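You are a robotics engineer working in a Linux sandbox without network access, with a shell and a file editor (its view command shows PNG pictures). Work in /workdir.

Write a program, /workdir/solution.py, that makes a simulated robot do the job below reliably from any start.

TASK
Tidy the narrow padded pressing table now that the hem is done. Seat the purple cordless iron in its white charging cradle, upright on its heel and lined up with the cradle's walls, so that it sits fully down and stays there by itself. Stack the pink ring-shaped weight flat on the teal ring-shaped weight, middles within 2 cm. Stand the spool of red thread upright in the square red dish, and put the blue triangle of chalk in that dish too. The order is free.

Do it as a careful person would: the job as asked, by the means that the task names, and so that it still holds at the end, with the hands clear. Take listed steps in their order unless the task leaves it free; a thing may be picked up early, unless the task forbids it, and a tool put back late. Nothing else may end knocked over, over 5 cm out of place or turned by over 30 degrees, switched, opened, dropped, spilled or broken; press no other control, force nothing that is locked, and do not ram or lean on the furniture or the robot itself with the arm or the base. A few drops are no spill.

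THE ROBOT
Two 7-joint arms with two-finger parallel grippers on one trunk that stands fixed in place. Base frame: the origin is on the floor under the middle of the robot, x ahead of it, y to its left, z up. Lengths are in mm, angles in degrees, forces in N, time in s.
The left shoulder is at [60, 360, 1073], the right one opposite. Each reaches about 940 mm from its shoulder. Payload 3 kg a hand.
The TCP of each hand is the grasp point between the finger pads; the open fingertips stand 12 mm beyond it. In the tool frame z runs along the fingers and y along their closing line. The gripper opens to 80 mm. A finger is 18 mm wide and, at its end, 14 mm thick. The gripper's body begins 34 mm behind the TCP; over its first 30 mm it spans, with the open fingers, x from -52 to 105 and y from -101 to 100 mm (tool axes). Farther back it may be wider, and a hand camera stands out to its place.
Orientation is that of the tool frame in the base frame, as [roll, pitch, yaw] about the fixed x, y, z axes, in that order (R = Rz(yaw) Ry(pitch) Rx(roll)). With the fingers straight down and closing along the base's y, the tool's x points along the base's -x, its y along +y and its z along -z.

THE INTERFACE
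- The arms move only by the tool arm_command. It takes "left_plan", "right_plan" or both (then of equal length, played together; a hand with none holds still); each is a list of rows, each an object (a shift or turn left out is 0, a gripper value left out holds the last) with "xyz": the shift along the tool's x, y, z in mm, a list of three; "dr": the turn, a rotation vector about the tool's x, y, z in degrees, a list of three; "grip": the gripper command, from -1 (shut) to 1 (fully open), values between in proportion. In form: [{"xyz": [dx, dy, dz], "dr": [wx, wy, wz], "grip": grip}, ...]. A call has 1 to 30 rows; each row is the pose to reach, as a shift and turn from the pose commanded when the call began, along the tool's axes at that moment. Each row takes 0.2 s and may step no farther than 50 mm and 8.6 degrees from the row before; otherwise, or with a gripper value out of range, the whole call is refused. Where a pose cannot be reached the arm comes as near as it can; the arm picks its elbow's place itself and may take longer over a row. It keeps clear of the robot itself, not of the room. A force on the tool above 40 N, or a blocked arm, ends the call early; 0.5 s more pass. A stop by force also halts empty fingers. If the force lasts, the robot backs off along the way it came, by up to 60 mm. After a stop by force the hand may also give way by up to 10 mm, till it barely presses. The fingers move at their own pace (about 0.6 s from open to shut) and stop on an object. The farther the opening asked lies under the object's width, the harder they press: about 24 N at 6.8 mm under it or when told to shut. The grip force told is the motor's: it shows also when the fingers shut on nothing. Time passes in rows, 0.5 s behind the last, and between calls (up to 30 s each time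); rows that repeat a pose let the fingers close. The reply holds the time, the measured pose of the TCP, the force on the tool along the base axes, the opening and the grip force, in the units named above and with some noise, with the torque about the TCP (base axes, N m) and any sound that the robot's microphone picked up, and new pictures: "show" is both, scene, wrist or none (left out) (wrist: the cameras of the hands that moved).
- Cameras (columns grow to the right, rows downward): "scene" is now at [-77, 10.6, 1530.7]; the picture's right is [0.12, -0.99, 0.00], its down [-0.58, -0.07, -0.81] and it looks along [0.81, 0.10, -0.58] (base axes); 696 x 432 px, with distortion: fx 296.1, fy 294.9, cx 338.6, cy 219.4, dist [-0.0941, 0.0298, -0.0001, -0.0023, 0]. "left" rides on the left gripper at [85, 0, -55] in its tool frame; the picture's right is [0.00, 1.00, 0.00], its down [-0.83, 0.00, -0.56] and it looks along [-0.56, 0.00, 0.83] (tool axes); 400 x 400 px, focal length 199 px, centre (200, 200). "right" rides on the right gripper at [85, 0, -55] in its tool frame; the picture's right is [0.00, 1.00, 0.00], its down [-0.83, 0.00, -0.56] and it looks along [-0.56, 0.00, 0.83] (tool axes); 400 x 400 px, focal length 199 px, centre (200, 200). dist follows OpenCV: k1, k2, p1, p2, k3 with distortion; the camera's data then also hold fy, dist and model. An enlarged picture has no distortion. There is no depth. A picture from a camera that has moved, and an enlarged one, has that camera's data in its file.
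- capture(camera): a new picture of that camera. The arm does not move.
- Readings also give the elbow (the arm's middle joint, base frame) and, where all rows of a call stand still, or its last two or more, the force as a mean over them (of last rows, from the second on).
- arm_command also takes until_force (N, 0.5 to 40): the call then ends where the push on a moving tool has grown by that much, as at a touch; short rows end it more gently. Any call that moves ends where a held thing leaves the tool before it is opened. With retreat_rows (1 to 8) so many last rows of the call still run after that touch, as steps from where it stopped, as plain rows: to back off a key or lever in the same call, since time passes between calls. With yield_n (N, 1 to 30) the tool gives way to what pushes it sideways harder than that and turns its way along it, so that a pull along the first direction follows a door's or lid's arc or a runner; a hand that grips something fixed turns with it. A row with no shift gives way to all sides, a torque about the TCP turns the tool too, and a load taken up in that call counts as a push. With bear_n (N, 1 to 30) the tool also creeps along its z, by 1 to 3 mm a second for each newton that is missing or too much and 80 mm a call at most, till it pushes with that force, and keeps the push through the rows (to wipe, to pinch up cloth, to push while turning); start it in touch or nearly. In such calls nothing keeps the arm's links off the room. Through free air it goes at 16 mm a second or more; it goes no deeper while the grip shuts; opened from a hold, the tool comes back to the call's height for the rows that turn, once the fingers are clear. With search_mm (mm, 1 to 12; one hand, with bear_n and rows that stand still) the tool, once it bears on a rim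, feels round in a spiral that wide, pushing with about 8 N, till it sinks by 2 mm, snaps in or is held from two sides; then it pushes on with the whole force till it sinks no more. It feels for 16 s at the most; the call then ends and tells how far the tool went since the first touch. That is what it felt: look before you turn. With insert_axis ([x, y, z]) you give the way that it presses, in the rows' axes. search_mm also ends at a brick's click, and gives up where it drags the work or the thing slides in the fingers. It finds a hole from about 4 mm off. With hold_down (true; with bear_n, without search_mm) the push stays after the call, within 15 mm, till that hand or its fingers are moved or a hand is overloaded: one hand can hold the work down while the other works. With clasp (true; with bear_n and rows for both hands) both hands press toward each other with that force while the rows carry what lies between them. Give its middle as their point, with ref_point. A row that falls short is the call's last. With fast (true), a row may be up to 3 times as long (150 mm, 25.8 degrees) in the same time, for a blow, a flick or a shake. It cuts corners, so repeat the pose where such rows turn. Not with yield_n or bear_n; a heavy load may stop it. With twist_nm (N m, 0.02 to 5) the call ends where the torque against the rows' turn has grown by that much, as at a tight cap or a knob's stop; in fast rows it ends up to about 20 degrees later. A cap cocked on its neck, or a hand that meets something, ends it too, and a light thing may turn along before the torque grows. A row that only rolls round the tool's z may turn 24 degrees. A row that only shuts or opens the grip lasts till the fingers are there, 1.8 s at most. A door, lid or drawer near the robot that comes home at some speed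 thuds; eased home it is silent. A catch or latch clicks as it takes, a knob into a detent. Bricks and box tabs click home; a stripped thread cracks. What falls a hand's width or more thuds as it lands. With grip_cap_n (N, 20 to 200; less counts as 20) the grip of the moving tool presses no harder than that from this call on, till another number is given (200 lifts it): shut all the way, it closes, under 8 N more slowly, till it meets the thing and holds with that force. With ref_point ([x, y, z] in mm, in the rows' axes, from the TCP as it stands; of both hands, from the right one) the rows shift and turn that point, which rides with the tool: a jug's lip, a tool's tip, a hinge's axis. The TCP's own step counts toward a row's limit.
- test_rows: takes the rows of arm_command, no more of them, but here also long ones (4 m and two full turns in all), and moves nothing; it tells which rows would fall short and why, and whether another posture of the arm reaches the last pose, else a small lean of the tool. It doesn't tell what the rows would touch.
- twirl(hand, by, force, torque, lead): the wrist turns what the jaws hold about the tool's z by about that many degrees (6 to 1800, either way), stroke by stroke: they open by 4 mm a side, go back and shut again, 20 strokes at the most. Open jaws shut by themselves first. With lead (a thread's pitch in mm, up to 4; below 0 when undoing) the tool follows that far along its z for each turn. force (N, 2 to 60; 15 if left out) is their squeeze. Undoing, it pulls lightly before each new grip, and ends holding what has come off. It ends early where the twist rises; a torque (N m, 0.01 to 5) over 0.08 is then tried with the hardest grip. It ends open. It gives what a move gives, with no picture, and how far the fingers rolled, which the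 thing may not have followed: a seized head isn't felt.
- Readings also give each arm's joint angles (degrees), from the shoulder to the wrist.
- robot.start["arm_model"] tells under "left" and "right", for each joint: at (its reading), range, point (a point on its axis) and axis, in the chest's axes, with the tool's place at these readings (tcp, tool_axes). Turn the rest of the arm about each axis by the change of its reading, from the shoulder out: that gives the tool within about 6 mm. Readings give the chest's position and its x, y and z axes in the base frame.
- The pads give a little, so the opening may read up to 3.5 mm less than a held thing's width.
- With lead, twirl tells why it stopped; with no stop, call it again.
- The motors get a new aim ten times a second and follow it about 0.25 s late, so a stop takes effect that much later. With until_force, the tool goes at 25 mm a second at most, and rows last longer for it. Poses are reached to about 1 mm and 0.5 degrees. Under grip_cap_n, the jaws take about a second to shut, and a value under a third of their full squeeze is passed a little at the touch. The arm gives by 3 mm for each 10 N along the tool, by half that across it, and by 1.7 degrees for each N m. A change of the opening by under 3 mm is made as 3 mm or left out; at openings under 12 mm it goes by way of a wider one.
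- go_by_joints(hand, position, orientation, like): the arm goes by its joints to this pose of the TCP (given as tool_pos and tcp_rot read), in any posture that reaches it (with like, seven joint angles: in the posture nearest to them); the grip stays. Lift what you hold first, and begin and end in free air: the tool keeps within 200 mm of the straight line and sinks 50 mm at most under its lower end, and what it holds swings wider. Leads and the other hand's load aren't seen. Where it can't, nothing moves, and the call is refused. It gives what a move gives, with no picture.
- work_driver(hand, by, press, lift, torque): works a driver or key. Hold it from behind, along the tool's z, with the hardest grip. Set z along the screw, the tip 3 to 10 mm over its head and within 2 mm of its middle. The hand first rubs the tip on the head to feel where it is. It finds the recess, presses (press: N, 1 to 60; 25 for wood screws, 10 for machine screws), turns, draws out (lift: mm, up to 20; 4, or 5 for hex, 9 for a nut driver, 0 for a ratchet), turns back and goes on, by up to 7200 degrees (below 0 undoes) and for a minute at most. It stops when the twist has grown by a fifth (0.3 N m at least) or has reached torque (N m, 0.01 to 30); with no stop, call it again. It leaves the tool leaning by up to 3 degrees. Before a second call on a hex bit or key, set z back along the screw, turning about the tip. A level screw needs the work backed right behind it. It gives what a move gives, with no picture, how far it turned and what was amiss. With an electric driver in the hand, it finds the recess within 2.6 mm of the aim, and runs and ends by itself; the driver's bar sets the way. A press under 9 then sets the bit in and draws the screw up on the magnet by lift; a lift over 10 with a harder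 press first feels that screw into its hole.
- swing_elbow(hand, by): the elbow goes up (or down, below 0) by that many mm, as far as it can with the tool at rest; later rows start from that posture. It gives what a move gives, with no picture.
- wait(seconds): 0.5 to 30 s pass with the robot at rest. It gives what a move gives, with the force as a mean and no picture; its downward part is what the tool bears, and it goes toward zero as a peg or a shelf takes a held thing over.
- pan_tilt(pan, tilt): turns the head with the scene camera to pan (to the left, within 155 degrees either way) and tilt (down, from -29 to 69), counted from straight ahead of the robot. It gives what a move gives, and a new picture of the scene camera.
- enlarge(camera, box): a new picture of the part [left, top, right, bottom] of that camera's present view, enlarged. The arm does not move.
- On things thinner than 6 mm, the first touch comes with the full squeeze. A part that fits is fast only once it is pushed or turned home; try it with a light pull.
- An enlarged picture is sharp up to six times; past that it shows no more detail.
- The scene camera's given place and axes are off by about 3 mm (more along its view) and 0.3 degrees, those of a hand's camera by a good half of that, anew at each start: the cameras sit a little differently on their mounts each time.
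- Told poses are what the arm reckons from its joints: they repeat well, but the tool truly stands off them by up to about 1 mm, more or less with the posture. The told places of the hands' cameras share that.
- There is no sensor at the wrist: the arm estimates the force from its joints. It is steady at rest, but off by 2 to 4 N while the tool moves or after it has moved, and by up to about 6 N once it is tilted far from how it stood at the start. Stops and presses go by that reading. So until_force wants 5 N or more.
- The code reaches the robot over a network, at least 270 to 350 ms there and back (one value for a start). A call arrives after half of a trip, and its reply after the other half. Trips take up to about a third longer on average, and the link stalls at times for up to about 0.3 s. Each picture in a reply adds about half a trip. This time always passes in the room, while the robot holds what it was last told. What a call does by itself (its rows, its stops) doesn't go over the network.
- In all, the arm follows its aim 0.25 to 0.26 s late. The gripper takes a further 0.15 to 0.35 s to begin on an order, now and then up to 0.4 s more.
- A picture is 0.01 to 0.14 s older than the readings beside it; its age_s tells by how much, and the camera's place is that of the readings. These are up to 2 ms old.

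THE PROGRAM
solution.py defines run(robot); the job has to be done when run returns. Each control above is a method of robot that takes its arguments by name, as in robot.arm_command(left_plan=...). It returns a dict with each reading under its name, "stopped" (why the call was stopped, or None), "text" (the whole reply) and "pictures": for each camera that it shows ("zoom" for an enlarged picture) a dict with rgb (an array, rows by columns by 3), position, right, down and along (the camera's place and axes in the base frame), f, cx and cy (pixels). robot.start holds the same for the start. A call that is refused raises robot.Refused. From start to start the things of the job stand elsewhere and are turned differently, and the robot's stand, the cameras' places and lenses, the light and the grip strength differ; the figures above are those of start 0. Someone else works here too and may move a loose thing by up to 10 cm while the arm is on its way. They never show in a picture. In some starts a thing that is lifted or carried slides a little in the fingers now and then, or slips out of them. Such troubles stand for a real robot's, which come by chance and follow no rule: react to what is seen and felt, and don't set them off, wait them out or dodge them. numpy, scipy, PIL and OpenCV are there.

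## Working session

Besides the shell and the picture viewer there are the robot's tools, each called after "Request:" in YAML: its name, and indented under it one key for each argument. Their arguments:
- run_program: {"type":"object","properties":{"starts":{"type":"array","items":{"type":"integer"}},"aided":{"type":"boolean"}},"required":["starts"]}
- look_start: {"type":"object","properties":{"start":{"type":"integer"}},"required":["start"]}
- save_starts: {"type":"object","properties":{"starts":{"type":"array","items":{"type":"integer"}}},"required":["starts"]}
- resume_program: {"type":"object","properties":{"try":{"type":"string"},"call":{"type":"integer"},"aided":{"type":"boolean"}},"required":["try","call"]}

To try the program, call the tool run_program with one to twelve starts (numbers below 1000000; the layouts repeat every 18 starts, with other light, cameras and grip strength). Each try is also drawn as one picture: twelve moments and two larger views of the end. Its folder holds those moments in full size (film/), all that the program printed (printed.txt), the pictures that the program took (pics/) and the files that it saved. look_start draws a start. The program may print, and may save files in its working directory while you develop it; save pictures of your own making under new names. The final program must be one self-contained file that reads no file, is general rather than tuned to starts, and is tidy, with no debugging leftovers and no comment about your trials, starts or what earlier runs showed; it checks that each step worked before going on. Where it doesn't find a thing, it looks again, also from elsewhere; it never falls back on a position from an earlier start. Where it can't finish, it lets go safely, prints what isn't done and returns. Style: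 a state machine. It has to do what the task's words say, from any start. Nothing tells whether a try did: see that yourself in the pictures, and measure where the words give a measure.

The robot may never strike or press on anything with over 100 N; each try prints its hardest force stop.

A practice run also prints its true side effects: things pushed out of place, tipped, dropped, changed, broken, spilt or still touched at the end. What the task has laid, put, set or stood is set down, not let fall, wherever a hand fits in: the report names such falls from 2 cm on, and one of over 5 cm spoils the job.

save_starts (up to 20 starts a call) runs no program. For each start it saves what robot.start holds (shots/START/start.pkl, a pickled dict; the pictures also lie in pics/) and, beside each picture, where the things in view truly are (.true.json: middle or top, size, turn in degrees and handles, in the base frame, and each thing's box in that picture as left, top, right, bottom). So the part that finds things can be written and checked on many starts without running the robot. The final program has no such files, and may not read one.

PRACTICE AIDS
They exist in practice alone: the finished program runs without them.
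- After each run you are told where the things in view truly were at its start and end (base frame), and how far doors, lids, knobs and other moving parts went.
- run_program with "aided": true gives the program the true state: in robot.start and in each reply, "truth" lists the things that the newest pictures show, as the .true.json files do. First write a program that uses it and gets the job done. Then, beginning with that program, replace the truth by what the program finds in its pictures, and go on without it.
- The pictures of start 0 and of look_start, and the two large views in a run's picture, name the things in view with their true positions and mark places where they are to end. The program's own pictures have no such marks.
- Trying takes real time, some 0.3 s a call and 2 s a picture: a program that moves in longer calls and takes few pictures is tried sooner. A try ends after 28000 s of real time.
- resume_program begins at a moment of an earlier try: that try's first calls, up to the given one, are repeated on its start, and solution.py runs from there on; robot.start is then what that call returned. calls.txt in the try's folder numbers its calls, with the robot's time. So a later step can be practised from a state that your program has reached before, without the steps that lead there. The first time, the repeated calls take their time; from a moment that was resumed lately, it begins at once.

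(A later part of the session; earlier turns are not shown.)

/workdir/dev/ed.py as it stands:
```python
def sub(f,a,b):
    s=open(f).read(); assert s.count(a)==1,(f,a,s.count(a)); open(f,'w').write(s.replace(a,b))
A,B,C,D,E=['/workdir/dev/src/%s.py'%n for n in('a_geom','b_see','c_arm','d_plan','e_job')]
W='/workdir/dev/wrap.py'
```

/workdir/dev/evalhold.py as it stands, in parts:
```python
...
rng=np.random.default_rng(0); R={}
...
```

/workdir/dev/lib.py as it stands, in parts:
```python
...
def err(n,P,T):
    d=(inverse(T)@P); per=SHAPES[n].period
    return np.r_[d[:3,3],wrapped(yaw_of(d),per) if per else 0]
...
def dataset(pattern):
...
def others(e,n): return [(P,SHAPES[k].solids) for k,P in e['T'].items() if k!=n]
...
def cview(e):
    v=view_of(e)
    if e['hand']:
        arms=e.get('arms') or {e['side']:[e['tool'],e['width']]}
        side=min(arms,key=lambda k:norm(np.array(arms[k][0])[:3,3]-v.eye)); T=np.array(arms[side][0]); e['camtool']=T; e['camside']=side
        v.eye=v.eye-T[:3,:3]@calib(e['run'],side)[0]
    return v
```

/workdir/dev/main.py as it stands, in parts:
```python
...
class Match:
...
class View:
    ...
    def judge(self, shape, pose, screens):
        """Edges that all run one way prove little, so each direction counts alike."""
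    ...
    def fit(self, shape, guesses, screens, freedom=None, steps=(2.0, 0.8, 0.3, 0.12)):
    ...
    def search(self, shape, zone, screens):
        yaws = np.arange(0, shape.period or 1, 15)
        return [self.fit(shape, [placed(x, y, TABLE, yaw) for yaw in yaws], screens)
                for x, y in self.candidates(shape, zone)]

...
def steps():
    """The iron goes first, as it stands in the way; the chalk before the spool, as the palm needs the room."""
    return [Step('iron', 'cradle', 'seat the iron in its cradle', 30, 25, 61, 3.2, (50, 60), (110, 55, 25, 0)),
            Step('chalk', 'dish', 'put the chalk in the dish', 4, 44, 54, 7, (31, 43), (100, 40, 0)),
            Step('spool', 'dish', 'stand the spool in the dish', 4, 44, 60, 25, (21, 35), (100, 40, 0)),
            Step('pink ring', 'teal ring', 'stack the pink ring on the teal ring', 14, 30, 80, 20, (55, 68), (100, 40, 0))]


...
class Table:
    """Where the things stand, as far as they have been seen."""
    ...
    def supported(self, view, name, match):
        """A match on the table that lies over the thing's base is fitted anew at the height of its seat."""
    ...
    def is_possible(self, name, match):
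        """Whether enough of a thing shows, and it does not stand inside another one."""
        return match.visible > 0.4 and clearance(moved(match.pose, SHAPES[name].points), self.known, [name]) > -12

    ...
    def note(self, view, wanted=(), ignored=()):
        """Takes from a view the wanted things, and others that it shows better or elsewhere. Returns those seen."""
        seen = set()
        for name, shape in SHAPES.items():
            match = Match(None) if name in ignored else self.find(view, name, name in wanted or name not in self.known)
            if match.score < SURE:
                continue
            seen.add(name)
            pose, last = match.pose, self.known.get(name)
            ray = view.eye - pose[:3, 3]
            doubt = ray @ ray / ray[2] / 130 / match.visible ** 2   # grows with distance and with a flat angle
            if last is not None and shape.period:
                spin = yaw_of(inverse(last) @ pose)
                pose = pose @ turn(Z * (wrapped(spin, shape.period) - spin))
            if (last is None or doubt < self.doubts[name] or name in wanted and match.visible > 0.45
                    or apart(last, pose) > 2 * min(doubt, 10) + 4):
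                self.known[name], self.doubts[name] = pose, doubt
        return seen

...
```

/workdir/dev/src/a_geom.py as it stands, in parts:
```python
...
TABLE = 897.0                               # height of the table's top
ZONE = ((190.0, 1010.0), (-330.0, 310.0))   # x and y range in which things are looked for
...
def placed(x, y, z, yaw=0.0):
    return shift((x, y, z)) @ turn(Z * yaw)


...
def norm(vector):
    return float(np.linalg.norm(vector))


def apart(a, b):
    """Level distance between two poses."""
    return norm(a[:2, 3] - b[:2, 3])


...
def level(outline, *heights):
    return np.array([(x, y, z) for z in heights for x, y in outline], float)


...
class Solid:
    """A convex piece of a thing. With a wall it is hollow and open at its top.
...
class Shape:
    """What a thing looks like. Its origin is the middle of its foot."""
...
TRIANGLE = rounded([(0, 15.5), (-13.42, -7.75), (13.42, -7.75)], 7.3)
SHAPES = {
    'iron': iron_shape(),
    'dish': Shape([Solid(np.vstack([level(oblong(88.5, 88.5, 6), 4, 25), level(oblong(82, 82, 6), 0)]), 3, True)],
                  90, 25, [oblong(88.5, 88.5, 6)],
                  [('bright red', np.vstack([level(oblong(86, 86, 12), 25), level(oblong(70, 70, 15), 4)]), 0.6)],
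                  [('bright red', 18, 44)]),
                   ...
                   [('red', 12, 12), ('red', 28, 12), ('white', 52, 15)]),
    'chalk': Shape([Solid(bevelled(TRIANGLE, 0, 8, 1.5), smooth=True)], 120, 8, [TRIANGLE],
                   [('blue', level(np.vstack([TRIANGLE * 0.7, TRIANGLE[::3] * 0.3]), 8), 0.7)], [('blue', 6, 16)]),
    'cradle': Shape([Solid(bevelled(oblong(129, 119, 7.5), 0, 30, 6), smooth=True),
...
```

Request:
run_program:
  starts: [44,45,46,47,48,49,50,51]
  aided: true

```text
start 44: the program ran to its end; ended at 226 s after 115 calls; force stops 0; side effects: none; picture: runs/023_start44/film.png
truly, at the start (base frame, mm): cordless iron middle [577.0, -24.0, 1022.0], turned -87.0 degrees; iron charging base top [772.0, 89.0, 927.0], turned -87.0 degrees; pattern weight middle [408.0, 135.0, 904.0], turned 90.0 degrees; pattern weight middle [618.0, 118.0, 904.0], turned 62.0 degrees; thread spool middle [458.0, 17.0, 923.0], turned 16.0 degrees; red sorting dish middle [334.0, 28.0, 909.0], turned -87.0 degrees; tailors chalk middle [328.0, 140.0, 901.0], turned -99.0 degrees; cordless iron heat dial middle [578.0, -39.0, 982.0], turned to 0.0 degrees (shut 0.0, open 180.0); door magnet middle [817.0, -361.0, 1240.0], turned -87.0 degrees; iron charging base middle [772.0, 89.0, 919.0], turned -87.0 degrees; thimble middle [309.0, -74.0, 909.0], turned -87.0 degrees
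truly, at the end (base frame, mm): cordless iron middle [770.0, 84.0, 1052.0], turned -88.0 degrees; iron charging base top [772.0, 89.0, 927.0], turned -87.0 degrees; pattern weight middle [617.0, 117.0, 918.0], turned 79.0 degrees; pattern weight middle [618.0, 118.0, 904.0], turned 62.0 degrees; thread spool middle [351.0, 44.0, 927.0], turned 18.0 degrees; red sorting dish middle [334.0, 28.0, 909.0], turned -87.0 degrees; tailors chalk middle [325.0, 21.0, 905.0], turned -117.0 degrees; door magnet middle [817.0, -361.0, 1240.0], turned -87.0 degrees
truly, parts that move: cordless iron heat dial turns from 0 (shut) to 180 (open) degrees: 0 at the start, 0 to 0 on the way, 0 at the end; left leaf's pull-out prop slides from 0 (shut) to 160 (open) mm: 0 at the start, 0 to 0 on the way, 0 at the end; right leaf's pull-out prop slides from 0 (shut) to 160 (open) mm: 0 at the start, 0 to 0 on the way, 0 at the end; left table leaf turns from 0 (shut) to 90 (open) degrees: -0 at the start, -0 to -0 on the way, -0 at the end; treadle top right drawer slides from 0 (shut) to 240 (open) mm: 0 at the start, 0 to 0 on the way, 0 at the end; right table leaf turns from 0 (shut) to 90 (open) degrees: -0 at the start, -0 to -0 on the way, -0 at the end
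[0] 
[38] si ap9 rea gr19 ca ca ca ca lo29 rel wi in
  unseen chalk reach 51
  !! hold chalk [-6  0  0] tilt 0/0 grip 53
[67] ap43 rea gr51 ca ca ca ca ca lo61 rel wi in
[89] ap69 rea gr77 ca ca ca lo83 rel wi in
[113] ap92 rea gr99 ca ca ca ca lo107 rel wi in
All done.
calls 115 time 225.5 cpu 35

start 45: the program ran to its end; ended at 230 s after 114 calls; force stops 0; side effects: none; picture: runs/023_start45/film.png
truly, at the start (base frame, mm): cordless iron middle [605.0, -37.0, 1022.0], turned -86.0 degrees; iron charging base top [797.0, 81.0, 927.0], turned -86.0 degrees; pattern weight middle [484.0, 48.0, 904.0], turned 58.0 degrees; pattern weight middle [653.0, 75.0, 904.0], turned -101.0 degrees; thread spool middle [420.0, -88.0, 923.0], turned 169.0 degrees; red sorting dish middle [361.0, 7.0, 909.0], turned -86.0 degrees; tailors chalk middle [392.0, 137.0, 901.0], turned 97.0 degrees; cordless iron heat dial middle [606.0, -52.0, 982.0], turned to 0.0 degrees (shut 0.0, open 180.0); door magnet middle [855.0, -368.0, 1240.0], turned -86.0 degrees; thimble middle [339.0, -95.0, 909.0], turned -86.0 degrees; iron charging base middle [797.0, 81.0, 919.0], turned -86.0 degrees
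truly, at the end (base frame, mm): cordless iron middle [796.0, 76.0, 1052.0], turned -86.0 degrees; iron charging base top [797.0, 81.0, 927.0], turned -86.0 degrees; pattern weight middle [650.0, 74.0, 918.0], turned 58.0 degrees; pattern weight middle [653.0, 75.0, 904.0], turned -101.0 degrees; thread spool middle [377.0, 28.0, 927.0], turned 173.0 degrees; red sorting dish middle [361.0, 7.0, 909.0], turned -86.0 degrees; tailors chalk middle [346.0, 0.0, 905.0], turned 124.0 degrees; door magnet middle [855.0, -368.0, 1240.0], turned -86.0 degrees; thimble middle [339.0, -95.0, 909.0], turned -86.0 degrees
truly, parts that move: cordless iron heat dial turns from 0 (shut) to 180 (open) degrees: 0 at the start, 0 to 0 on the way, 0 at the end; left leaf's pull-out prop slides from 0 (shut) to 160 (open) mm: 0 at the start, 0 to 0 on the way, 0 at the end; right leaf's pull-out prop slides from 0 (shut) to 160 (open) mm: 0 at the start, 0 to 0 on the way, 0 at the end; left table leaf turns from 0 (shut) to 90 (open) degrees: -0 at the start, -0 to -0 on the way, -0 at the end; treadle top right drawer slides from 0 (shut) to 240 (open) mm: 0 at the start, 0 to 0 on the way, 0 at the end; right table leaf turns from 0 (shut) to 90 (open) degrees: -0 at the start, -0 to -0 on the way, -0 at the end
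[0] 
[38] si ap9 rea gr19 ca ca ca ca lo29 rel wi in
[64] ap42 rea gr50 ca ca ca ca lo58 rel wi in
[88] ap66 rea gr74 ca ca ca ca lo82 rel wi in
[112] ap90 rea gr98 ca ca ca ca lo106 rel wi in
All done.
calls 114 time 229.8 cpu 30

start 46: the program ran to its end; ended at 255 s after 119 calls; force stops 0; side effects: none; picture: runs/023_start46/film.png
truly, at the start (base frame, mm): cordless iron middle [588.0, -18.0, 1022.0], turned -85.0 degrees; iron charging base top [779.0, 102.0, 927.0], turned -85.0 degrees; pattern weight middle [457.0, 115.0, 904.0], turned -85.0 degrees; pattern weight middle [548.0, 94.0, 904.0], turned 166.0 degrees; thread spool middle [462.0, 30.0, 923.0], turned -33.0 degrees; red sorting dish middle [344.0, 26.0, 909.0], turned -85.0 degrees; tailors chalk middle [354.0, 148.0, 901.0], turned 23.0 degrees; cordless iron heat dial middle [589.0, -32.0, 982.0], turned to 0.0 degrees (shut 0.0, open 180.0); thimble middle [322.0, -77.0, 909.0], turned -85.0 degrees
truly, at the end (base frame, mm): cordless iron middle [776.0, 99.0, 1052.0], turned -88.0 degrees; iron charging base top [779.0, 102.0, 927.0], turned -85.0 degrees; pattern weight middle [549.0, 94.0, 918.0], turned -85.0 degrees; pattern weight middle [548.0, 94.0, 904.0], turned 166.0 degrees; thread spool middle [362.0, 42.0, 927.0], turned -38.0 degrees; red sorting dish middle [344.0, 26.0, 909.0], turned -85.0 degrees; tailors chalk middle [332.0, 23.0, 905.0], turned 5.0 degrees; door magnet middle [839.0, -347.0, 1240.0], turned -85.0 degrees
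truly, parts that move: cordless iron heat dial turns from 0 (shut) to 180 (open) degrees: 0 at the start, 0 to 0 on the way, 0 at the end; left leaf's pull-out prop slides from 0 (shut) to 160 (open) mm: 0 at the start, 0 to 0 on the way, 0 at the end; right leaf's pull-out prop slides from 0 (shut) to 160 (open) mm: 0 at the start, 0 to 0 on the way, 0 at the end; left table leaf turns from 0 (shut) to 90 (open) degrees: -0 at the start, -0 to -0 on the way, -0 at the end; treadle top right drawer slides from 0 (shut) to 240 (open) mm: 0 at the start, 0 to 0 on the way, 0 at the end; right table leaf turns from 0 (shut) to 90 (open) degrees: -0 at the start, -0 to -0 on the way, -0 at the end
[0] 
[38] si ap9 rea gr19 ca ca ca ca lo29 rel wi in
  !! wrong iron [ 1 15  0 -1] survey 43
[50] si ap48
[74] ap54 rea gr62 ca ca ca lo68 rel wi in
[96] ap76 rea gr84 ca ca ca lo90 rel wi in
[117] ap98 rea gr105 ca ca ca lo111 rel wi in
All done.
calls 119 time 254.0 cpu 42

start 47: the program ran to its end; ended at 255 s after 121 calls; force stops 0; side effects: none; picture: runs/023_start47/film.png
truly, at the start (base frame, mm): cordless iron middle [545.0, -9.0, 1022.0], turned -83.0 degrees; iron charging base top [732.0, 117.0, 927.0], turned -83.0 degrees; pattern weight middle [436.0, 73.0, 904.0], turned -174.0 degrees; pattern weight middle [547.0, 162.0, 904.0], turned -55.0 degrees; thread spool middle [448.0, -51.0, 923.0], turned 160.0 degrees; red sorting dish middle [343.0, 41.0, 909.0], turned -173.0 degrees; tailors chalk middle [352.0, 149.0, 901.0], turned -19.0 degrees; cordless iron heat dial middle [547.0, -24.0, 982.0], turned to 0.0 degrees (shut 0.0, open 180.0); iron charging base middle [732.0, 117.0, 919.0], turned -83.0 degrees; left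 leaf's pull-out prop middle [606.0, 77.0, 834.0], slid to 0.0 (shut 0.0, open 160.0)
truly, at the end (base frame, mm): cordless iron middle [733.0, 113.0, 1052.0], turned -84.0 degrees; iron charging base top [732.0, 117.0, 927.0], turned -83.0 degrees; pattern weight middle [547.0, 163.0, 918.0], turned 136.0 degrees; pattern weight middle [547.0, 162.0, 904.0], turned -55.0 degrees; thread spool middle [362.0, 61.0, 927.0], turned 157.0 degrees; red sorting dish middle [344.0, 41.0, 909.0], turned -173.0 degrees; tailors chalk middle [336.0, 35.0, 905.0], turned -112.0 degrees; door magnet middle [807.0, -330.0, 1240.0], turned -83.0 degrees
truly, parts that move: cordless iron heat dial turns from 0 (shut) to 180 (open) degrees: 0 at the start, 0 to 0 on the way, 0 at the end; left leaf's pull-out prop slides from 0 (shut) to 160 (open) mm: 0 at the start, 0 to 0 on the way, 0 at the end; right leaf's pull-out prop slides from 0 (shut) to 160 (open) mm: 0 at the start, 0 to 0 on the way, 0 at the end; left table leaf turns from 0 (shut) to 90 (open) degrees: -0 at the start, -0 to -0 on the way, -0 at the end; treadle top right drawer slides from 0 (shut) to 240 (open) mm: 0 at the start, 0 to 0 on the way, 0 at the end
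[0] 
[38] si ap9 rea gr19 ca ca ca ca lo29 rel wi in
  ## moved chalk [352.0, 149.0, 901.0] -19.0 -> [294.0, 117.0, 901.0] -19.0 tilt 0 in reach
[70] ap42 rea ap49 rea gr56 ca ca ca ca lo64 rel wi in
[94] ap72 rea gr80 ca ca ca ca lo88 rel wi in
[119] ap96 rea gr103 ca ca ca ca ca lo113 rel wi in
All done.
calls 121 time 254.3 cpu 35

start 48: the program ran to its end; ended at 218 s after 109 calls; force stops 0; side effects: none; picture: runs/023_start48/film.png
truly, at the start (base frame, mm): cordless iron middle [550.0, -78.0, 1022.0], turned -94.0 degrees; iron charging base top [758.0, 10.0, 927.0], turned -94.0 degrees; pattern weight middle [429.0, 85.0, 904.0], turned -179.0 degrees; pattern weight middle [529.0, 33.0, 904.0], turned 19.0 degrees; thread spool middle [472.0, -44.0, 923.0], turned 73.0 degrees; red sorting dish middle [316.0, 3.0, 909.0], turned -94.0 degrees; tailors chalk middle [426.0, 7.0, 901.0], turned 84.0 degrees; cordless iron heat dial middle [549.0, -93.0, 982.0], turned to 0.0 degrees (shut 0.0, open 180.0)
truly, at the end (base frame, mm): cordless iron middle [758.0, 8.0, 1052.0], turned -95.0 degrees; iron charging base top [757.0, 10.0, 927.0], turned -94.0 degrees; pattern weight middle [526.0, 31.0, 918.0], turned -179.0 degrees; pattern weight middle [529.0, 33.0, 904.0], turned 19.0 degrees; thread spool middle [335.0, 19.0, 927.0], turned 68.0 degrees; red sorting dish middle [316.0, 3.0, 909.0], turned -94.0 degrees; tailors chalk middle [300.0, -3.0, 905.0], turned 116.0 degrees
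truly, parts that move: cordless iron heat dial turns from 0 (shut) to 180 (open) degrees: 0 at the start, 0 to 0 on the way, 0 at the end; left leaf's pull-out prop slides from 0 (shut) to 160 (open) mm: 0 at the start, 0 to 0 on the way, 0 at the end; right leaf's pull-out prop slides from 0 (shut) to 160 (open) mm: 0 at the start, 0 to 0 on the way, 0 at the end; left table leaf turns from 0 (shut) to 90 (open) degrees: -0 at the start, -0 to -0 on the way, -0 at the end; right table leaf turns from 0 (shut) to 90 (open) degrees: -0 at the start, -0 to -0 on the way, -0 at the end; treadle top right drawer slides from 0 (shut) to 240 (open) mm: 0 at the start, 0 to 0 on the way, 0 at the end
[0] 
[38] si ap9 rea gr19 ca ca ca ca lo29 rel wi in
[62] ap42 rea gr50 ca ca ca lo56 rel wi in
[86] ap64 rea gr72 ca ca ca ca lo80 rel wi in
[107] ap88 rea gr95 ca ca ca lo101 rel wi in
All done.
calls 109 time 217.8 cpu 28

start 49: the program ran to its end; ended at 253 s after 129 calls; force stops 0; side effects: none; picture: runs/023_start49/film.png
truly, at the start (base frame, mm): cordless iron middle [565.0, -133.0, 1022.0], turned -94.0 degrees; iron charging base top [772.0, -43.0, 927.0], turned -94.0 degrees; pattern weight middle [477.0, 28.0, 904.0], turned -87.0 degrees; pattern weight middle [612.0, 27.0, 904.0], turned 170.0 degrees; thread spool middle [464.0, -132.0, 923.0], turned -28.0 degrees; red sorting dish middle [330.0, -55.0, 909.0], turned -94.0 degrees; tailors chalk middle [489.0, -55.0, 901.0], turned -86.0 degrees; cordless iron heat dial middle [564.0, -148.0, 982.0], turned to 0.0 degrees (shut 0.0, open 180.0); iron charging base middle [772.0, -43.0, 919.0], turned -94.0 degrees; thimble middle [294.0, -153.0, 909.0], turned -94.0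 degrees
truly, at the end (base frame, mm): cordless iron middle [770.0, -46.0, 1052.0], turned -96.0 degrees; iron charging base top [772.0, -43.0, 927.0], turned -94.0 degrees; pattern weight middle [613.0, 27.0, 918.0], turned -86.0 degrees; pattern weight middle [612.0, 27.0, 904.0], turned 170.0 degrees; thread spool middle [313.0, -37.0, 927.0], turned -32.0 degrees; red sorting dish middle [330.0, -55.0, 909.0], turned -94.0 degrees; tailors chalk middle [340.0, -57.0, 905.0], turned -5.0 degrees; thimble middle [294.0, -153.0, 909.0], turned -94.0 degrees
truly, parts that move: cordless iron heat dial turns from 0 (shut) to 180 (open) degrees: 0 at the start, 0 to 0 on the way, 0 at the end; left leaf's pull-out prop slides from 0 (shut) to 160 (open) mm: 0 at the start, 0 to 0 on the way, 0 at the end; right leaf's pull-out prop slides from 0 (shut) to 160 (open) mm: 0 at the start, 0 to 0 on the way, 0 at the end; left table leaf turns from 0 (shut) to 90 (open) degrees: -0 at the start, -0 to -0 on the way, -0 at the end; right table leaf turns from 0 (shut) to 90 (open) degrees: -0 at the start, -0 to -0 on the way, -0 at the end; treadle top right drawer slides from 0 (shut) to 240 (open) mm: 0 at the start, 0 to 0 on the way, 0 at the end
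[0] 
[38] si ap9 rea gr19 ca ca ca ca lo29 rel wi in
[64] ap42 rea gr50 ca ca ca ca lo58 rel wi in
[87] ap66 rea gr73 ca ca ca ca lo81 rel wi in
  stop 100 carry stopped in row 3 (left hand): the held thing left the tool; the comman
carry: the pink ring is not in the fingers (opening 54 mm)
[103] ap89 rea gr97 ca rec wi in
[127] ap105 rea gr113 ca ca ca ca lo121 rel wi in
All done.
calls 129 time 252.1 cpu 35

start 50: the program ran to its end; ended at 252 s after 126 calls; force stops 0; side effects: none; picture: runs/023_start50/film.png
truly, at the start (base frame, mm): cordless iron middle [571.0, -88.0, 1022.0], turned -93.0 degrees; iron charging base top [776.0, 4.0, 927.0], turned -93.0 degrees; pattern weight middle [495.0, 79.0, 904.0], turned -174.0 degrees; pattern weight middle [652.0, 84.0, 904.0], turned -36.0 degrees; thread spool middle [435.0, -64.0, 923.0], turned 53.0 degrees; red sorting dish middle [342.0, -17.0, 909.0], turned -155.0 degrees; tailors chalk middle [343.0, 88.0, 901.0], turned -93.0 degrees; cordless iron heat dial middle [570.0, -103.0, 982.0], turned to 0.0 degrees (shut 0.0, open 180.0); iron charging base middle [776.0, 4.0, 919.0], turned -93.0 degrees; thimble middle [299.0, -110.0, 909.0], turned -93.0 degrees
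truly, at the end (base frame, mm): cordless iron middle [773.0, 1.0, 1052.0], turned -95.0 degrees; iron charging base top [776.0, 4.0, 927.0], turned -93.0 degrees; pattern weight middle [651.0, 84.0, 918.0], turned -173.0 degrees; pattern weight middle [652.0, 84.0, 904.0], turned -36.0 degrees; thread spool middle [330.0, -42.0, 927.0], turned 50.0 degrees; red sorting dish middle [342.0, -17.0, 909.0], turned -155.0 degrees; tailors chalk middle [353.0, -8.0, 905.0], turned -35.0 degrees; door magnet middle [775.0, -449.0, 1240.0], turned -93.0 degrees; thimble middle [299.0, -110.0, 909.0], turned -93.0 degrees
truly, parts that move: cordless iron heat dial turns from 0 (shut) to 180 (open) degrees: 0 at the start, 0 to 0 on the way, 0 at the end; left leaf's pull-out prop slides from 0 (shut) to 160 (open) mm: 0 at the start, 0 to 0 on the way, 0 at the end; right leaf's pull-out prop slides from 0 (shut) to 160 (open) mm: 0 at the start, 0 to 0 on the way, 0 at the end; left table leaf turns from 0 (shut) to 90 (open) degrees: -0 at the start, -0 to -0 on the way, -0 at the end; treadle top right drawer slides from 0 (shut) to 240 (open) mm: 0 at the start, 0 to 0 on the way, 0 at the end
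[0] 
[38] si ap9 rea gr19 ca ca ca ca lo29 rel wi in
[62] ap42 rea gr50 ca ca ca lo56 rel wi in
[84] ap64 rea gr72 ca ca ca lo78 rel wi in
  stop 97 carry stopped in row 3 (left hand): the held thing left the tool; the comman
carry: the pink ring is not in the fingers (opening 16 mm)
[100] ap86 rea gr94 ca rec wi in
[124] ap102 rea gr110 ca ca ca ca lo118 rel wi in
All done.
calls 126 time 251.2 cpu 31

start 51: the program ran to its end; ended at 229 s after 111 calls; force stops 0; side effects: none; picture: runs/023_start51/film.png
truly, at the start (base frame, mm): cordless iron middle [672.0, -93.0, 1022.0], turned -91.0 degrees; iron charging base top [874.0, 8.0, 927.0], turned -91.0 degrees; pattern weight middle [590.0, 56.0, 904.0], turned 169.0 degrees; pattern weight middle [747.0, 59.0, 904.0], turned 116.0 degrees; thread spool middle [436.0, -128.0, 923.0], turned 88.0 degrees; red sorting dish middle [433.0, -26.0, 909.0], turned -91.0 degrees; tailors chalk middle [465.0, 99.0, 901.0], turned 92.0 degrees; cordless iron heat dial middle [672.0, -107.0, 982.0], turned to 0.0 degrees (shut 0.0, open 180.0); thimble middle [402.0, -126.0, 909.0], turned -91.0 degrees
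truly, at the end (base frame, mm): cordless iron middle [873.0, 5.0, 1052.0], turned -92.0 degrees; iron charging base top [874.0, 8.0, 927.0], turned -91.0 degrees; pattern weight middle [746.0, 59.0, 918.0], turned 169.0 degrees; pattern weight middle [747.0, 59.0, 904.0], turned 116.0 degrees; thread spool middle [451.0, -7.0, 927.0], turned 87.0 degrees; red sorting dish middle [434.0, -26.0, 909.0], turned -91.0 degrees; tailors chalk middle [418.0, -32.0, 905.0], turned 118.0 degrees; thimble middle [402.0, -126.0, 909.0], turned -91.0 degrees
truly, parts that move: cordless iron heat dial turns from 0 (shut) to 180 (open) degrees: 0 at the start, 0 to 0 on the way, 0 at the end; left leaf's pull-out prop slides from 0 (shut) to 160 (open) mm: 0 at the start, 0 to 0 on the way, 0 at the end; right leaf's pull-out prop slides from 0 (shut) to 160 (open) mm: 0 at the start, 0 to 0 on the way, 0 at the end; left table leaf turns from 0 (shut) to 90 (open) degrees: -0 at the start, -0 to -0 on the way, -0 at the end; treadle top right drawer slides from 0 (shut) to 240 (open) mm: 0 at the start, 0 to 0 on the way, 0 at the end; right table leaf turns from 0 (shut) to 90 (open) degrees: -0 at the start, -0 to -0 on the way, -0 at the end
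[0] 
[38] si ap9 rea gr19 ca ca ca ca lo29 rel wi in
[64] ap42 rea gr50 ca ca ca ca lo58 rel wi in
[85] ap66 rea gr73 ca ca ca lo79 rel wi in
[109] ap87 rea gr95 ca ca ca ca lo103 rel wi in
All done.
calls 111 time 228.6 cpu 29
```

```bash
cd /workdir/dev && python3 -c "
exec(open('lib.py').read())
print([(e['call'],e['cam'],e['state']) for e in dataset('023_start46') if 36<e['call']<55])" && python3 case.py 023_start46 38 iron 023_start46 41 iron 023_start46 42 iron 023_start46 43 iron 023_start44 51 chalk 023_start44 49 chalk
```

```text
[(38, 'right', 'inspect'), (42, 'zoom', 'survey'), (43, 'zoom', 'survey'), (47, 'zoom', 'sight_cradle'), (48, 'zoom', 'sight_cradle'), (50, 'right', 'approach'), (54, 'zoom', 'survey')]
023_start46 38 iron inspect dist 283 | true: 0.54 v0.95 [-0.8 -2.5  0.   2.6] | stayed: 0.55 v0.95 [-0.8 -2.2  0.   2.8] | chosen: 0.55 v0.95 [-0.8 -2.2  0.   2.8]Traceback (most recent call last):
  File "/workdir/dev/case.py", line 11, in <module>
    e=[e for e in dataset(run) if e['call']==int(call)][0]; v,t=setup(e); T=e['T'][n]; scr=t.screens(n); S=SHAPES[n]
      ~~~~~~~~~~~~~~~~~~~~~~~~~~~~~~~~~~~~~~~~~~~~~~~~~^^^
IndexError: list index out of range
```

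```bash
cd /workdir/dev && python3 case.py 023_start46 42 iron 023_start46 43 iron 023_start46 42 cradle 023_start44 51 chalk 023_start44 49 chalk
```

```text
023_start46 42 iron survey dist 1047 | true: 0.46 v1.00 [ 1.7 10.6  0.  -1.9] | stayed: 0.34 v0.95 [  1.4 -20.1   0.    6.2] | chosen: 0.34 v0.95 [  1.4 -20.1   0.    6.2]
023_start46 43 iron survey dist 1047 | true: 0.49 v0.98 [ 1.3 15.1  0.  -1.2] | stayed: 0.35 v0.94 [  1.9 -10.8   0.    1. ] | chosen: 0.49 v0.98 [ 1.2 15.2  0.  -1. ]
023_start46 42 cradle survey dist 1066 | true: 0.53 v0.66 [ 1.2  9.8  0.  -0.8] | stayed: 0.53 v0.65 [ 1.4 10.1  0.  -1.1] | chosen: 0.53 v0.65 [ 1.4 10.1  0.  -1.1]
023_start44 51 chalk reach dist 107 | true: 0.09 v1.00 [-4.6  8.   0.   0.6] | stayed: 0.23 v1.00 [-0.3  1.   0.   0. ] | chosen: 0.23 v1.00 [-0.3  1.   0.   0. ]
023_start44 49 chalk reach dist 137 | true: 0.36 v1.00 [-2.6  5.   0.   0.4] | stayed: 0.36 v1.00 [-2.6  4.9  0.   0.8] | chosen: 0.36 v1.00 [-2.6  4.9  0.   0.8]
```

View /tmp/m.png

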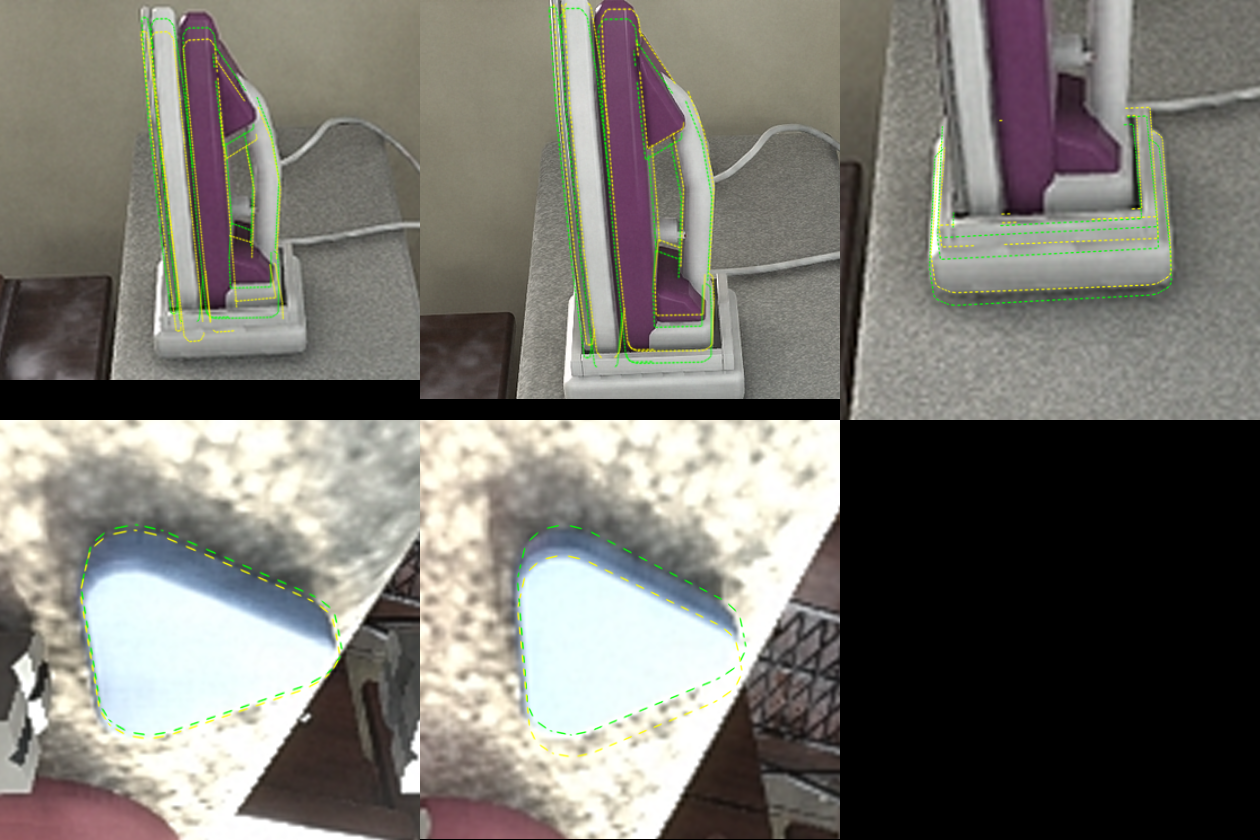

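```bash
cd /workdir/dev && cat evalfind.py; nproc
```

```text
exec(open('/workdir/dev/lib.py').read())
from multiprocessing import Pool
D=[e for e in dataset(sys.argv[1]) if e['cam']!='scene'][::int(sys.argv[2])]
def one(e):
    v=cview(e); rng=np.random.default_rng(e['call']); out=[]
    kind='scene' if not e['hand'] else 'own' if e['own'] else 'watch'
    if kind=='own' and e['thing']=='iron' and e['state'] in('reach','grip','carry','lower'): return []
    for n,sh in SHAPES.items():
        if n not in e['T'] or (e.get('held') is not None and e['thing']==n): continue
        T=e['T'][n].copy(); T[2,3]=TABLE+min((0,4,14,30),key=lambda h:abs(T[2,3]-TABLE-h)); sc=others(e,n)
        vis=v.judge(sh,T,sc).visible
        m=v.fit(sh,[T@placed(*rng.uniform(-3,3,2),0,rng.uniform(-2,2))],sc); er=err(n,m.pose,T)
        S=v.search(sh,ZONE,sc); far=[s for s in S if apart(s.pose,T)>(12 if T[2,3]<898 else 45)]; near=[s for s in S if apart(s.pose,T)<6]
        f=max(far,key=lambda s:s.score) if far else Match(T)
        out.append(dict(png=e['png'],kind=kind,state=e['state'],n=n,z=T[2,3]-TABLE,vis=vis,e=m.edges,c=m.colour,s=m.score,d=norm(er[:2]),a=abs(er[3]),found=bool(near),fs=f.score,fe=f.edges,fc=f.colour,fv=f.visible,fd=apart(f.pose,T),fpose=f.pose,pose=m.pose,thing=e.get('thing')))
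    return out
if __name__=='__main__':
    with Pool(2) as p: R=sum(p.map(one,D,4),[])
    pickle.dump(R,open('/tmp/eval.pkl','wb'))
2
```

```bash
cd /workdir/dev && cat > e8.py <<'EOF'
exec(open('/workdir/dev/lib.py').read())
import copy
base=SHAPES['chalk']
def mk(solid,rims=None,skins=None): return Shape([solid],120,8,rims or [TRIANGLE],skins or base.skins,base.core)
sk=[('blue', np.vstack([level(TRIANGLE*0.7,8),level(TRIANGLE[::3]*0.3,8),level(TRIANGLE,4)]),0.55)]
V={'cur':base,'prism':mk(Solid(level(TRIANGLE,0.3,7.7))),'prism2':mk(Solid(level(TRIANGLE,0.8,7.4))),'prism sk':mk(Solid(level(TRIANGLE,0.8,7.4)),None,sk),
 'marks':mk(base.solids[0],[TRIANGLE,TRIANGLE*0.96])}
R={}; rng=np.random.default_rng(0)
for e in dataset('0[12]*'):
    if e['cam']=='scene' or (e.get('held') is not None and e['thing']=='chalk') or 'chalk' not in e['T']: continue
    if e['state']!='survey' and e.get('thing')!='chalk': continue
    if not os.path.exists(e['png']): continue
    v=cview(e); T=e['T']['chalk'].copy(); T[2,3]=TABLE+min((0,4),key=lambda h:abs(T[2,3]-TABLE-h)); sc=others(e,'chalk'); G=T@placed(*rng.uniform(-3,3,2),0,rng.uniform(-2,2))
    for k,S in V.items():
        m=v.fit(S,[G],sc)
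        if m.visible<0.45: continue
        er=err('chalk',m.pose,T); R.setdefault((e['hand'],T[2,3]>898,k),[]).append([norm(er[:2]),abs(er[3]),m.score])
for k,r in sorted(R.items()):
    r=np.array(r); print(k,len(r),'d %.1f/%.1f a %.1f/%.1f score %.2f/%.2f/%.2f'%(r[:,0].mean(),r[:,0].max(),r[:,1].mean(),r[:,1].max(),r[:,2].mean(),np.percentile(r[:,2],10),r[:,2].min()))
EOF
python3 e8.py
```

```text
(False, np.False_, 'cur') 29 d 6.1/10.1 a 1.6/5.7 score 0.49/0.41/0.10
(False, np.False_, 'marks') 29 d 4.7/6.2 a 0.6/1.6 score 0.55/0.47/0.14
(False, np.False_, 'prism') 29 d 4.8/6.7 a 0.9/3.2 score 0.53/0.46/0.14
(False, np.False_, 'prism sk') 29 d 4.9/6.9 a 0.9/2.4 score 0.54/0.47/0.26
(False, np.False_, 'prism2') 29 d 4.9/6.9 a 0.9/2.4 score 0.54/0.47/0.14
(False, np.True_, 'cur') 38 d 4.8/8.1 a 0.9/4.1 score 0.68/0.58/0.57
(False, np.True_, 'marks') 38 d 4.6/7.1 a 0.9/2.4 score 0.71/0.65/0.62
(False, np.True_, 'prism') 38 d 4.6/7.2 a 0.7/2.3 score 0.67/0.60/0.58
(False, np.True_, 'prism sk') 38 d 4.6/7.4 a 0.7/2.3 score 0.68/0.61/0.60
(False, np.True_, 'prism2') 38 d 4.6/7.4 a 0.7/2.3 score 0.68/0.61/0.60
(True, np.False_, 'cur') 49 d 1.4/9.3 a 0.6/3.0 score 0.63/0.54/0.09
(True, np.False_, 'marks') 48 d 0.8/2.1 a 0.5/2.1 score 0.65/0.60/0.23
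(True, np.False_, 'prism') 49 d 1.0/2.3 a 0.7/3.8 score 0.62/0.56/0.20
(True, np.False_, 'prism sk') 49 d 1.0/2.3 a 0.7/1.9 score 0.64/0.57/0.40
(True, np.False_, 'prism2') 49 d 1.0/2.3 a 0.7/1.9 score 0.63/0.57/0.20
(True, np.True_, 'cur') 12 d 2.0/3.3 a 0.6/1.6 score 0.80/0.78/0.70
(True, np.True_, 'marks') 12 d 1.0/2.0 a 0.4/1.1 score 0.76/0.74/0.73
(True, np.True_, 'prism') 12 d 0.9/1.9 a 0.5/1.6 score 0.72/0.68/0.67
(True, np.True_, 'prism sk') 12 d 1.1/2.1 a 0.5/1.6 score 0.74/0.70/0.69
(True, np.True_, 'prism2') 12 d 1.1/2.1 a 0.5/1.6 score 0.74/0.70/0.69
```

```bash
cd /workdir/dev && python3 - <<'EOF'
exec(open('/workdir/dev/ed.py').read())
sub(A,"""120, 8, [TRIANGLE],
                   [('blue', level(np.vstack([TRIANGLE * 0.7, TRIANGLE[::3] * 0.3]), 8), 0.7)], [('blue', 6, 16)]),""",
"""120, 8, [TRIANGLE, TRIANGLE * 0.96],
                   [('blue', np.vstack([level(TRIANGLE * 0.7, 8), level(TRIANGLE[::3] * 0.3, 8), level(TRIANGLE, 4)]), 0.55)],
                   [('blue', 6, 16)]),""")
sub(D,"""            if (last is None or doubt < self.doubts[name] or name in wanted and match.visible > 0.45
                    or apart(last, pose) > 2 * min(doubt, 10) + 4):""","""            close_up = name in wanted and match.visible > 0.45 and norm(ray) < 600
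            if last is None or close_up or doubt < self.doubts[name] or apart(last, pose) > 2 * min(doubt, 10) + 4:""")
EOF
cat > evalfind.py <<'EOF'
exec(open('/workdir/dev/case.py').read().split('if __name__')[0])
from multiprocessing import Pool
D=[e for e in dataset(sys.argv[1]) if e['cam']!='scene' and os.path.exists(e['png'])][::int(sys.argv[2])]
def one(e):
    v=cview(e); rng=np.random.default_rng(e['call']); out=[]
    kind='scene' if not e['hand'] else 'own' if e['own'] else 'watch'
    if kind=='own' and e['thing']=='iron' and e['state'] in('reach','grip','carry','lower'): return []
    t=Table(steps()); t.known.update(e['T'])
    for n,sh in SHAPES.items():
        if n not in e['T'] or (e.get('held') is not None and e['thing']==n): continue
        T=e['T'][n].copy(); T[2,3]=TABLE+min((0,4,14,30),key=lambda h:abs(T[2,3]-TABLE-h)); sc=others(e,n)
        m=v.fit(sh,[T@placed(*rng.uniform(-3,3,2),0,rng.uniform(-2,2))],sc); er=err(n,m.pose,T)
        S=[t.supported(v,n,s) for s in v.search(sh,ZONE,sc)]; S=[s for s in S if t.is_possible(n,s)]
        far=[s for s in S if apart(s.pose,T)>25]; near=[s for s in S if apart(s.pose,m.pose)<6]
        f=max(far,key=lambda s:s.score) if far else Match(T)
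        out.append(dict(id=(e['run'],e['call']),kind=kind,n=n,vis=v.judge(sh,T,sc).visible,s=m.score,d=norm(er[:2]),a=abs(er[3]),found=bool(near),fs=f.score))
    return out
if __name__=='__main__':
    cv2.setNumThreads(1)
    with Pool(2) as p: R=sum(p.map(one,D,4),[])
    pickle.dump(R,open('/tmp/eval.pkl','wb'))
    for kind in('scene','own','watch'):
        for n in SHAPES:
            a=[r for r in R if r['kind']==kind and r['n']==n]; g=[r for r in a if r['vis']>0.6]
            if not g: continue
            w=min(g,key=lambda r:r['s']); f=max(a,key=lambda r:r['fs']); d=max(g,key=lambda r:r['d'])
            print(kind,n,len(g),'score %.2f p10 %.2f min %.2f'%(np.mean([r['s'] for r in g]),np.percentile([r['s'] for r in g],10),w['s']),w['id'],'d %.1f/%.1f'%(np.mean([r['d'] for r in g]),d['d']),'found %.2f'%np.mean([r['found'] for r in g]),'false %.2f'%f['fs'],f['id'])
EOF
time python3 evalfind.py '0[12][39]_*' 2; python3 evalhold.py '0[12][39]_*' chalk 2>&1 | tail -3
```

```text
Still running in the background as job /tmp/bash_jobs.1000/a6f5d48e4277 (pid 3427).
```

```bash
top -b -n1 | head -12; cat /tmp/bash_jobs.1000/a6f5d48e4277/std*
```

```text
top - 22:07:51 up  1:21,  0 users,  load average: 2.63, 2.28, 1.53
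Tasks: 85 total, 3 running, 82 sleep, 0 d-sleep, 0 stopped, 0 zombie
%Cpu(s):100.0 us,  0.0 sy,  0.0 ni,  0.0 id,  0.0 wa,  0.0 hi,  0.0 si,  0.0 st 
MiB Mem :   3984.7 total,   3182.6 free,    513.8 used,    511.6 buff/cache     
MiB Swap:      0.0 total,      0.0 free,      0.0 used.   3471.0 avail Mem 

  PID USER      PR  NI    VIRT    RES    SHR S  %CPU  %MEM     TIME+ COMMAND
 3435 agent     20   0  553044 143908  24536 R 101.5   3.5  11:37.54 python3.13
 3434 agent     20   0  552628 143492  24536 R  96.6   3.5  11:36.20 python3.13
    1 root      10 -10   65404  13300  10044 S   0.0   0.3   0:17.61 process_a+
    2 root      20   0       0      0      0 S   0.0   0.0   0:00.00 kthreadd
    3 root      20   0       0      0      0 S   0.0   0.0   0:00.00 pool_work+
```

```bash
sleep 200; cat /tmp/bash_jobs.1000/a6f5d48e4277/std*
```

```text
real	13m27.973s
user	26m22.167s
sys	0m3.019s
scene iron 39 score 0.49 p10 0.44 min 0.34 ('019_start36', 0) d 6.7/16.7 found 0.82 false 0.41 ('019_start35', 99)
scene dish 31 score 0.79 p10 0.72 min 0.69 ('019_start23', 65) d 4.7/8.2 found 1.00 false 0.48 ('023_start46', 4)
scene teal ring 31 score 0.69 p10 0.65 min 0.61 ('019_start36', 0) d 5.6/9.8 found 1.00 false 0.25 ('023_start44', 43)
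scene pink ring 35 score 0.69 p10 0.62 min 0.61 ('023_start44', 91) d 5.1/10.0 found 1.00 false 0.14 ('023_start46', 0)
scene spool 34 score 0.53 p10 0.47 min 0.38 ('023_start44', 0) d 4.6/8.7 found 1.00 false 0.39 ('023_start51', 0)
scene chalk 32 score 0.63 p10 0.53 min 0.46 ('019_start23', 4) d 4.7/7.4 found 1.00 false 0.31 ('019_start35', 0)
scene cradle 42 score 0.55 p10 0.48 min 0.42 ('023_start50', 0) d 6.4/14.1 found 0.57 false 0.50 ('019_start23', 4)
own iron 11 score 0.60 p10 0.54 min 0.53 ('023_start44', 38) d 2.0/4.6 found 0.91 false 0.50 ('023_start44', 86)
own dish 59 score 0.79 p10 0.72 min 0.56 ('019_start41', 61) d 1.3/3.4 found 0.95 false 0.40 ('023_start45', 45)
own teal ring 50 score 0.69 p10 0.63 min 0.38 ('023_start47', 107) d 1.5/4.1 found 0.98 false 0.29 ('019_start41', 128)
own pink ring 88 score 0.70 p10 0.63 min 0.38 ('019_start36', 73) d 1.1/3.0 found 0.95 false 0.33 ('019_start35', 50)
own spool 56 score 0.62 p10 0.51 min 0.36 ('023_start47', 45) d 0.9/2.3 found 1.00 false 0.35 ('019_start36', 83)
own chalk 61 score 0.73 p10 0.64 min 0.25 ('019_start23', 89) d 0.9/2.0 found 1.00 false 0.37 ('019_start23', 121)
own cradle 16 score 0.60 p10 0.51 min 0.48 ('023_start46', 79) d 3.1/10.6 found 0.81 false 0.55 ('023_start51', 8)
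watch iron 21 score 0.52 p10 0.46 min 0.42 ('019_start23', 53) d 2.9/8.6 found 0.05 false 0.51 ('023_start44', 9)
watch teal ring 44 score 0.70 p10 0.67 min 0.62 ('019_start23', 53) d 1.3/6.0 found 1.00 false 0.27 ('023_start46', 25)
watch spool 13 score 0.44 p10 0.38 min 0.36 ('023_start47', 19) d 2.8/6.0 found 1.00 false 0.24 ('019_start41', 27)
watch cradle 65 score 0.65 p10 0.62 min 0.59 ('023_start50', 29) d 1.6/3.8 found 0.94 false 0.51 ('023_start50', 29)
  File "<string>", line 61, in view_of
  File "<string>", line 5, in loadpic
FileNotFoundError: [Errno 2] No such file or directory: '/workdir/runs/013_start16/pics/072_right.json'
```

```bash
cd /workdir/dev && sed -i 's/^            if e\[.md5.\] not in M: continue/            if e["md5"] not in M or not os.path.exists(M[e["md5"]]): continue/' lib.py && cat > e9.py <<'EOF'
exec(open('/workdir/dev/case.py').read().split('if __name__')[0])
for e in dataset(sys.argv[1]):
    if e['call']>9 or e['cam']!='zoom': continue
    v=cview(e); n='cradle'; T=e['T'][n]; sc=others(e,n)
    S=v.search(SHAPES[n],ZONE,sc)
    print(e['run'][4:],e['call'],' '.join('%.2f@%.0f/%.0f'%(s.score,apart(s.pose,T),err(n,s.pose,T)[3]) for s in S if s.score>0.3))
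EOF
OMP_NUM_THREADS=1 python3 e9.py '0[12][39]_*'; OMP_NUM_THREADS=1 python3 evalhold.py '0[12][39]_*' chalk
```

```text
start23 4 0.65@12/-0 0.49@32/-1 0.64@12/1 0.50@32/-1
start23 8 0.68@3/1 0.53@28/1 0.54@5/1 0.53@8/-89
start23 9 0.67@2/0 0.38@33/0 0.38@33/0
start35 4 0.59@6/0 0.59@6/0
start35 8 0.66@2/-0 0.51@32/0 0.48@11/-1 0.34@160/-1
start35 9 0.62@4/0 0.44@31/0 0.54@4/0
start36 4 0.62@6/-1 0.49@49/-1
start36 8 0.63@4/0 0.49@34/-1 0.39@42/0 0.47@1/-90
start36 9 0.62@4/-0 0.38@32/-1 0.48@7/90 0.32@33/-1
start41 4 0.59@11/1 0.47@49/-0 0.59@11/0
start41 8 0.60@1/1 0.47@32/1 0.46@9/1 0.45@168/-89
start41 9 0.69@1/0 0.38@22/1 0.53@6/1
start44 4 0.61@8/-0 0.45@34/1 0.62@8/-0 0.44@33/1
start44 8 0.59@1/0 0.44@30/0 0.43@8/0 0.31@49/0
start44 9 0.73@1/-0 0.37@21/-0 0.44@7/-0
start45 4 0.63@3/1 0.63@2/1 0.46@39/1
start45 8 0.73@3/0 0.56@33/1 0.37@34/0
start45 9 0.67@1/0 0.42@34/0 0.48@4/1
start46 4 0.63@9/-1 0.62@9/-1 0.42@33/-1
start46 8 0.66@3/-0 0.44@32/-0 0.37@142/90 0.37@28/90
start46 9 0.65@2/-0 0.39@33/0 0.49@4/0
start47 4 0.62@7/-0 0.63@7/-0 0.47@35/-1
start47 8 0.66@3/-0 0.47@32/-0 0.40@41/0 0.47@8/-0
start47 9 0.63@2/-0 0.37@34/-1 0.37@34/-1
start48 4 0.63@7/0 0.52@37/-0 0.54@14/90 0.31@458/-0
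start48 8 0.71@4/0 0.53@35/0 0.49@12/0 0.43@43/1
start48 9 0.65@0/-0 0.40@34/-0 0.40@11/0 0.36@36/-1
start49 4 0.64@4/1 0.64@4/1 0.45@44/1 0.53@11/1
start49 8 0.72@2/-0 0.51@32/0 0.51@10/-0 0.42@41/0
start49 9 0.65@1/0 0.35@21/0 0.40@10/1 0.45@8/0
start50 4 0.59@10/0 0.31@449/-62 0.46@30/90 0.59@10/0
start50 8 0.73@2/0 0.54@31/-0 0.36@33/0 0.34@58/0
start50 9 0.65@1/-0 0.44@35/0 0.48@8/0 0.42@8/0
start51 4 0.55@5/1 0.57@5/0
start51 8 0.71@1/0 0.55@31/0 0.46@23/0 0.46@8/-1
start51 9 0.69@1/0 0.44@35/1 0.53@8/0 0.49@7/1
('chalk', False) 59 mean [ 0.42 -0.5   0.83  0.62] sd [1.5 1.3 1.9] minscore 0.51 worst [ 7.4 -4.9  1.6  0.6  0.  36.  69. ]
('chalk', True) 118 mean [ 0.62 -0.78  1.1   0.62] sd [1.8 1.4 2.2] minscore 0.48 worst [ 6.  -4.5  1.9  0.5  0.  41.  75. ]
```

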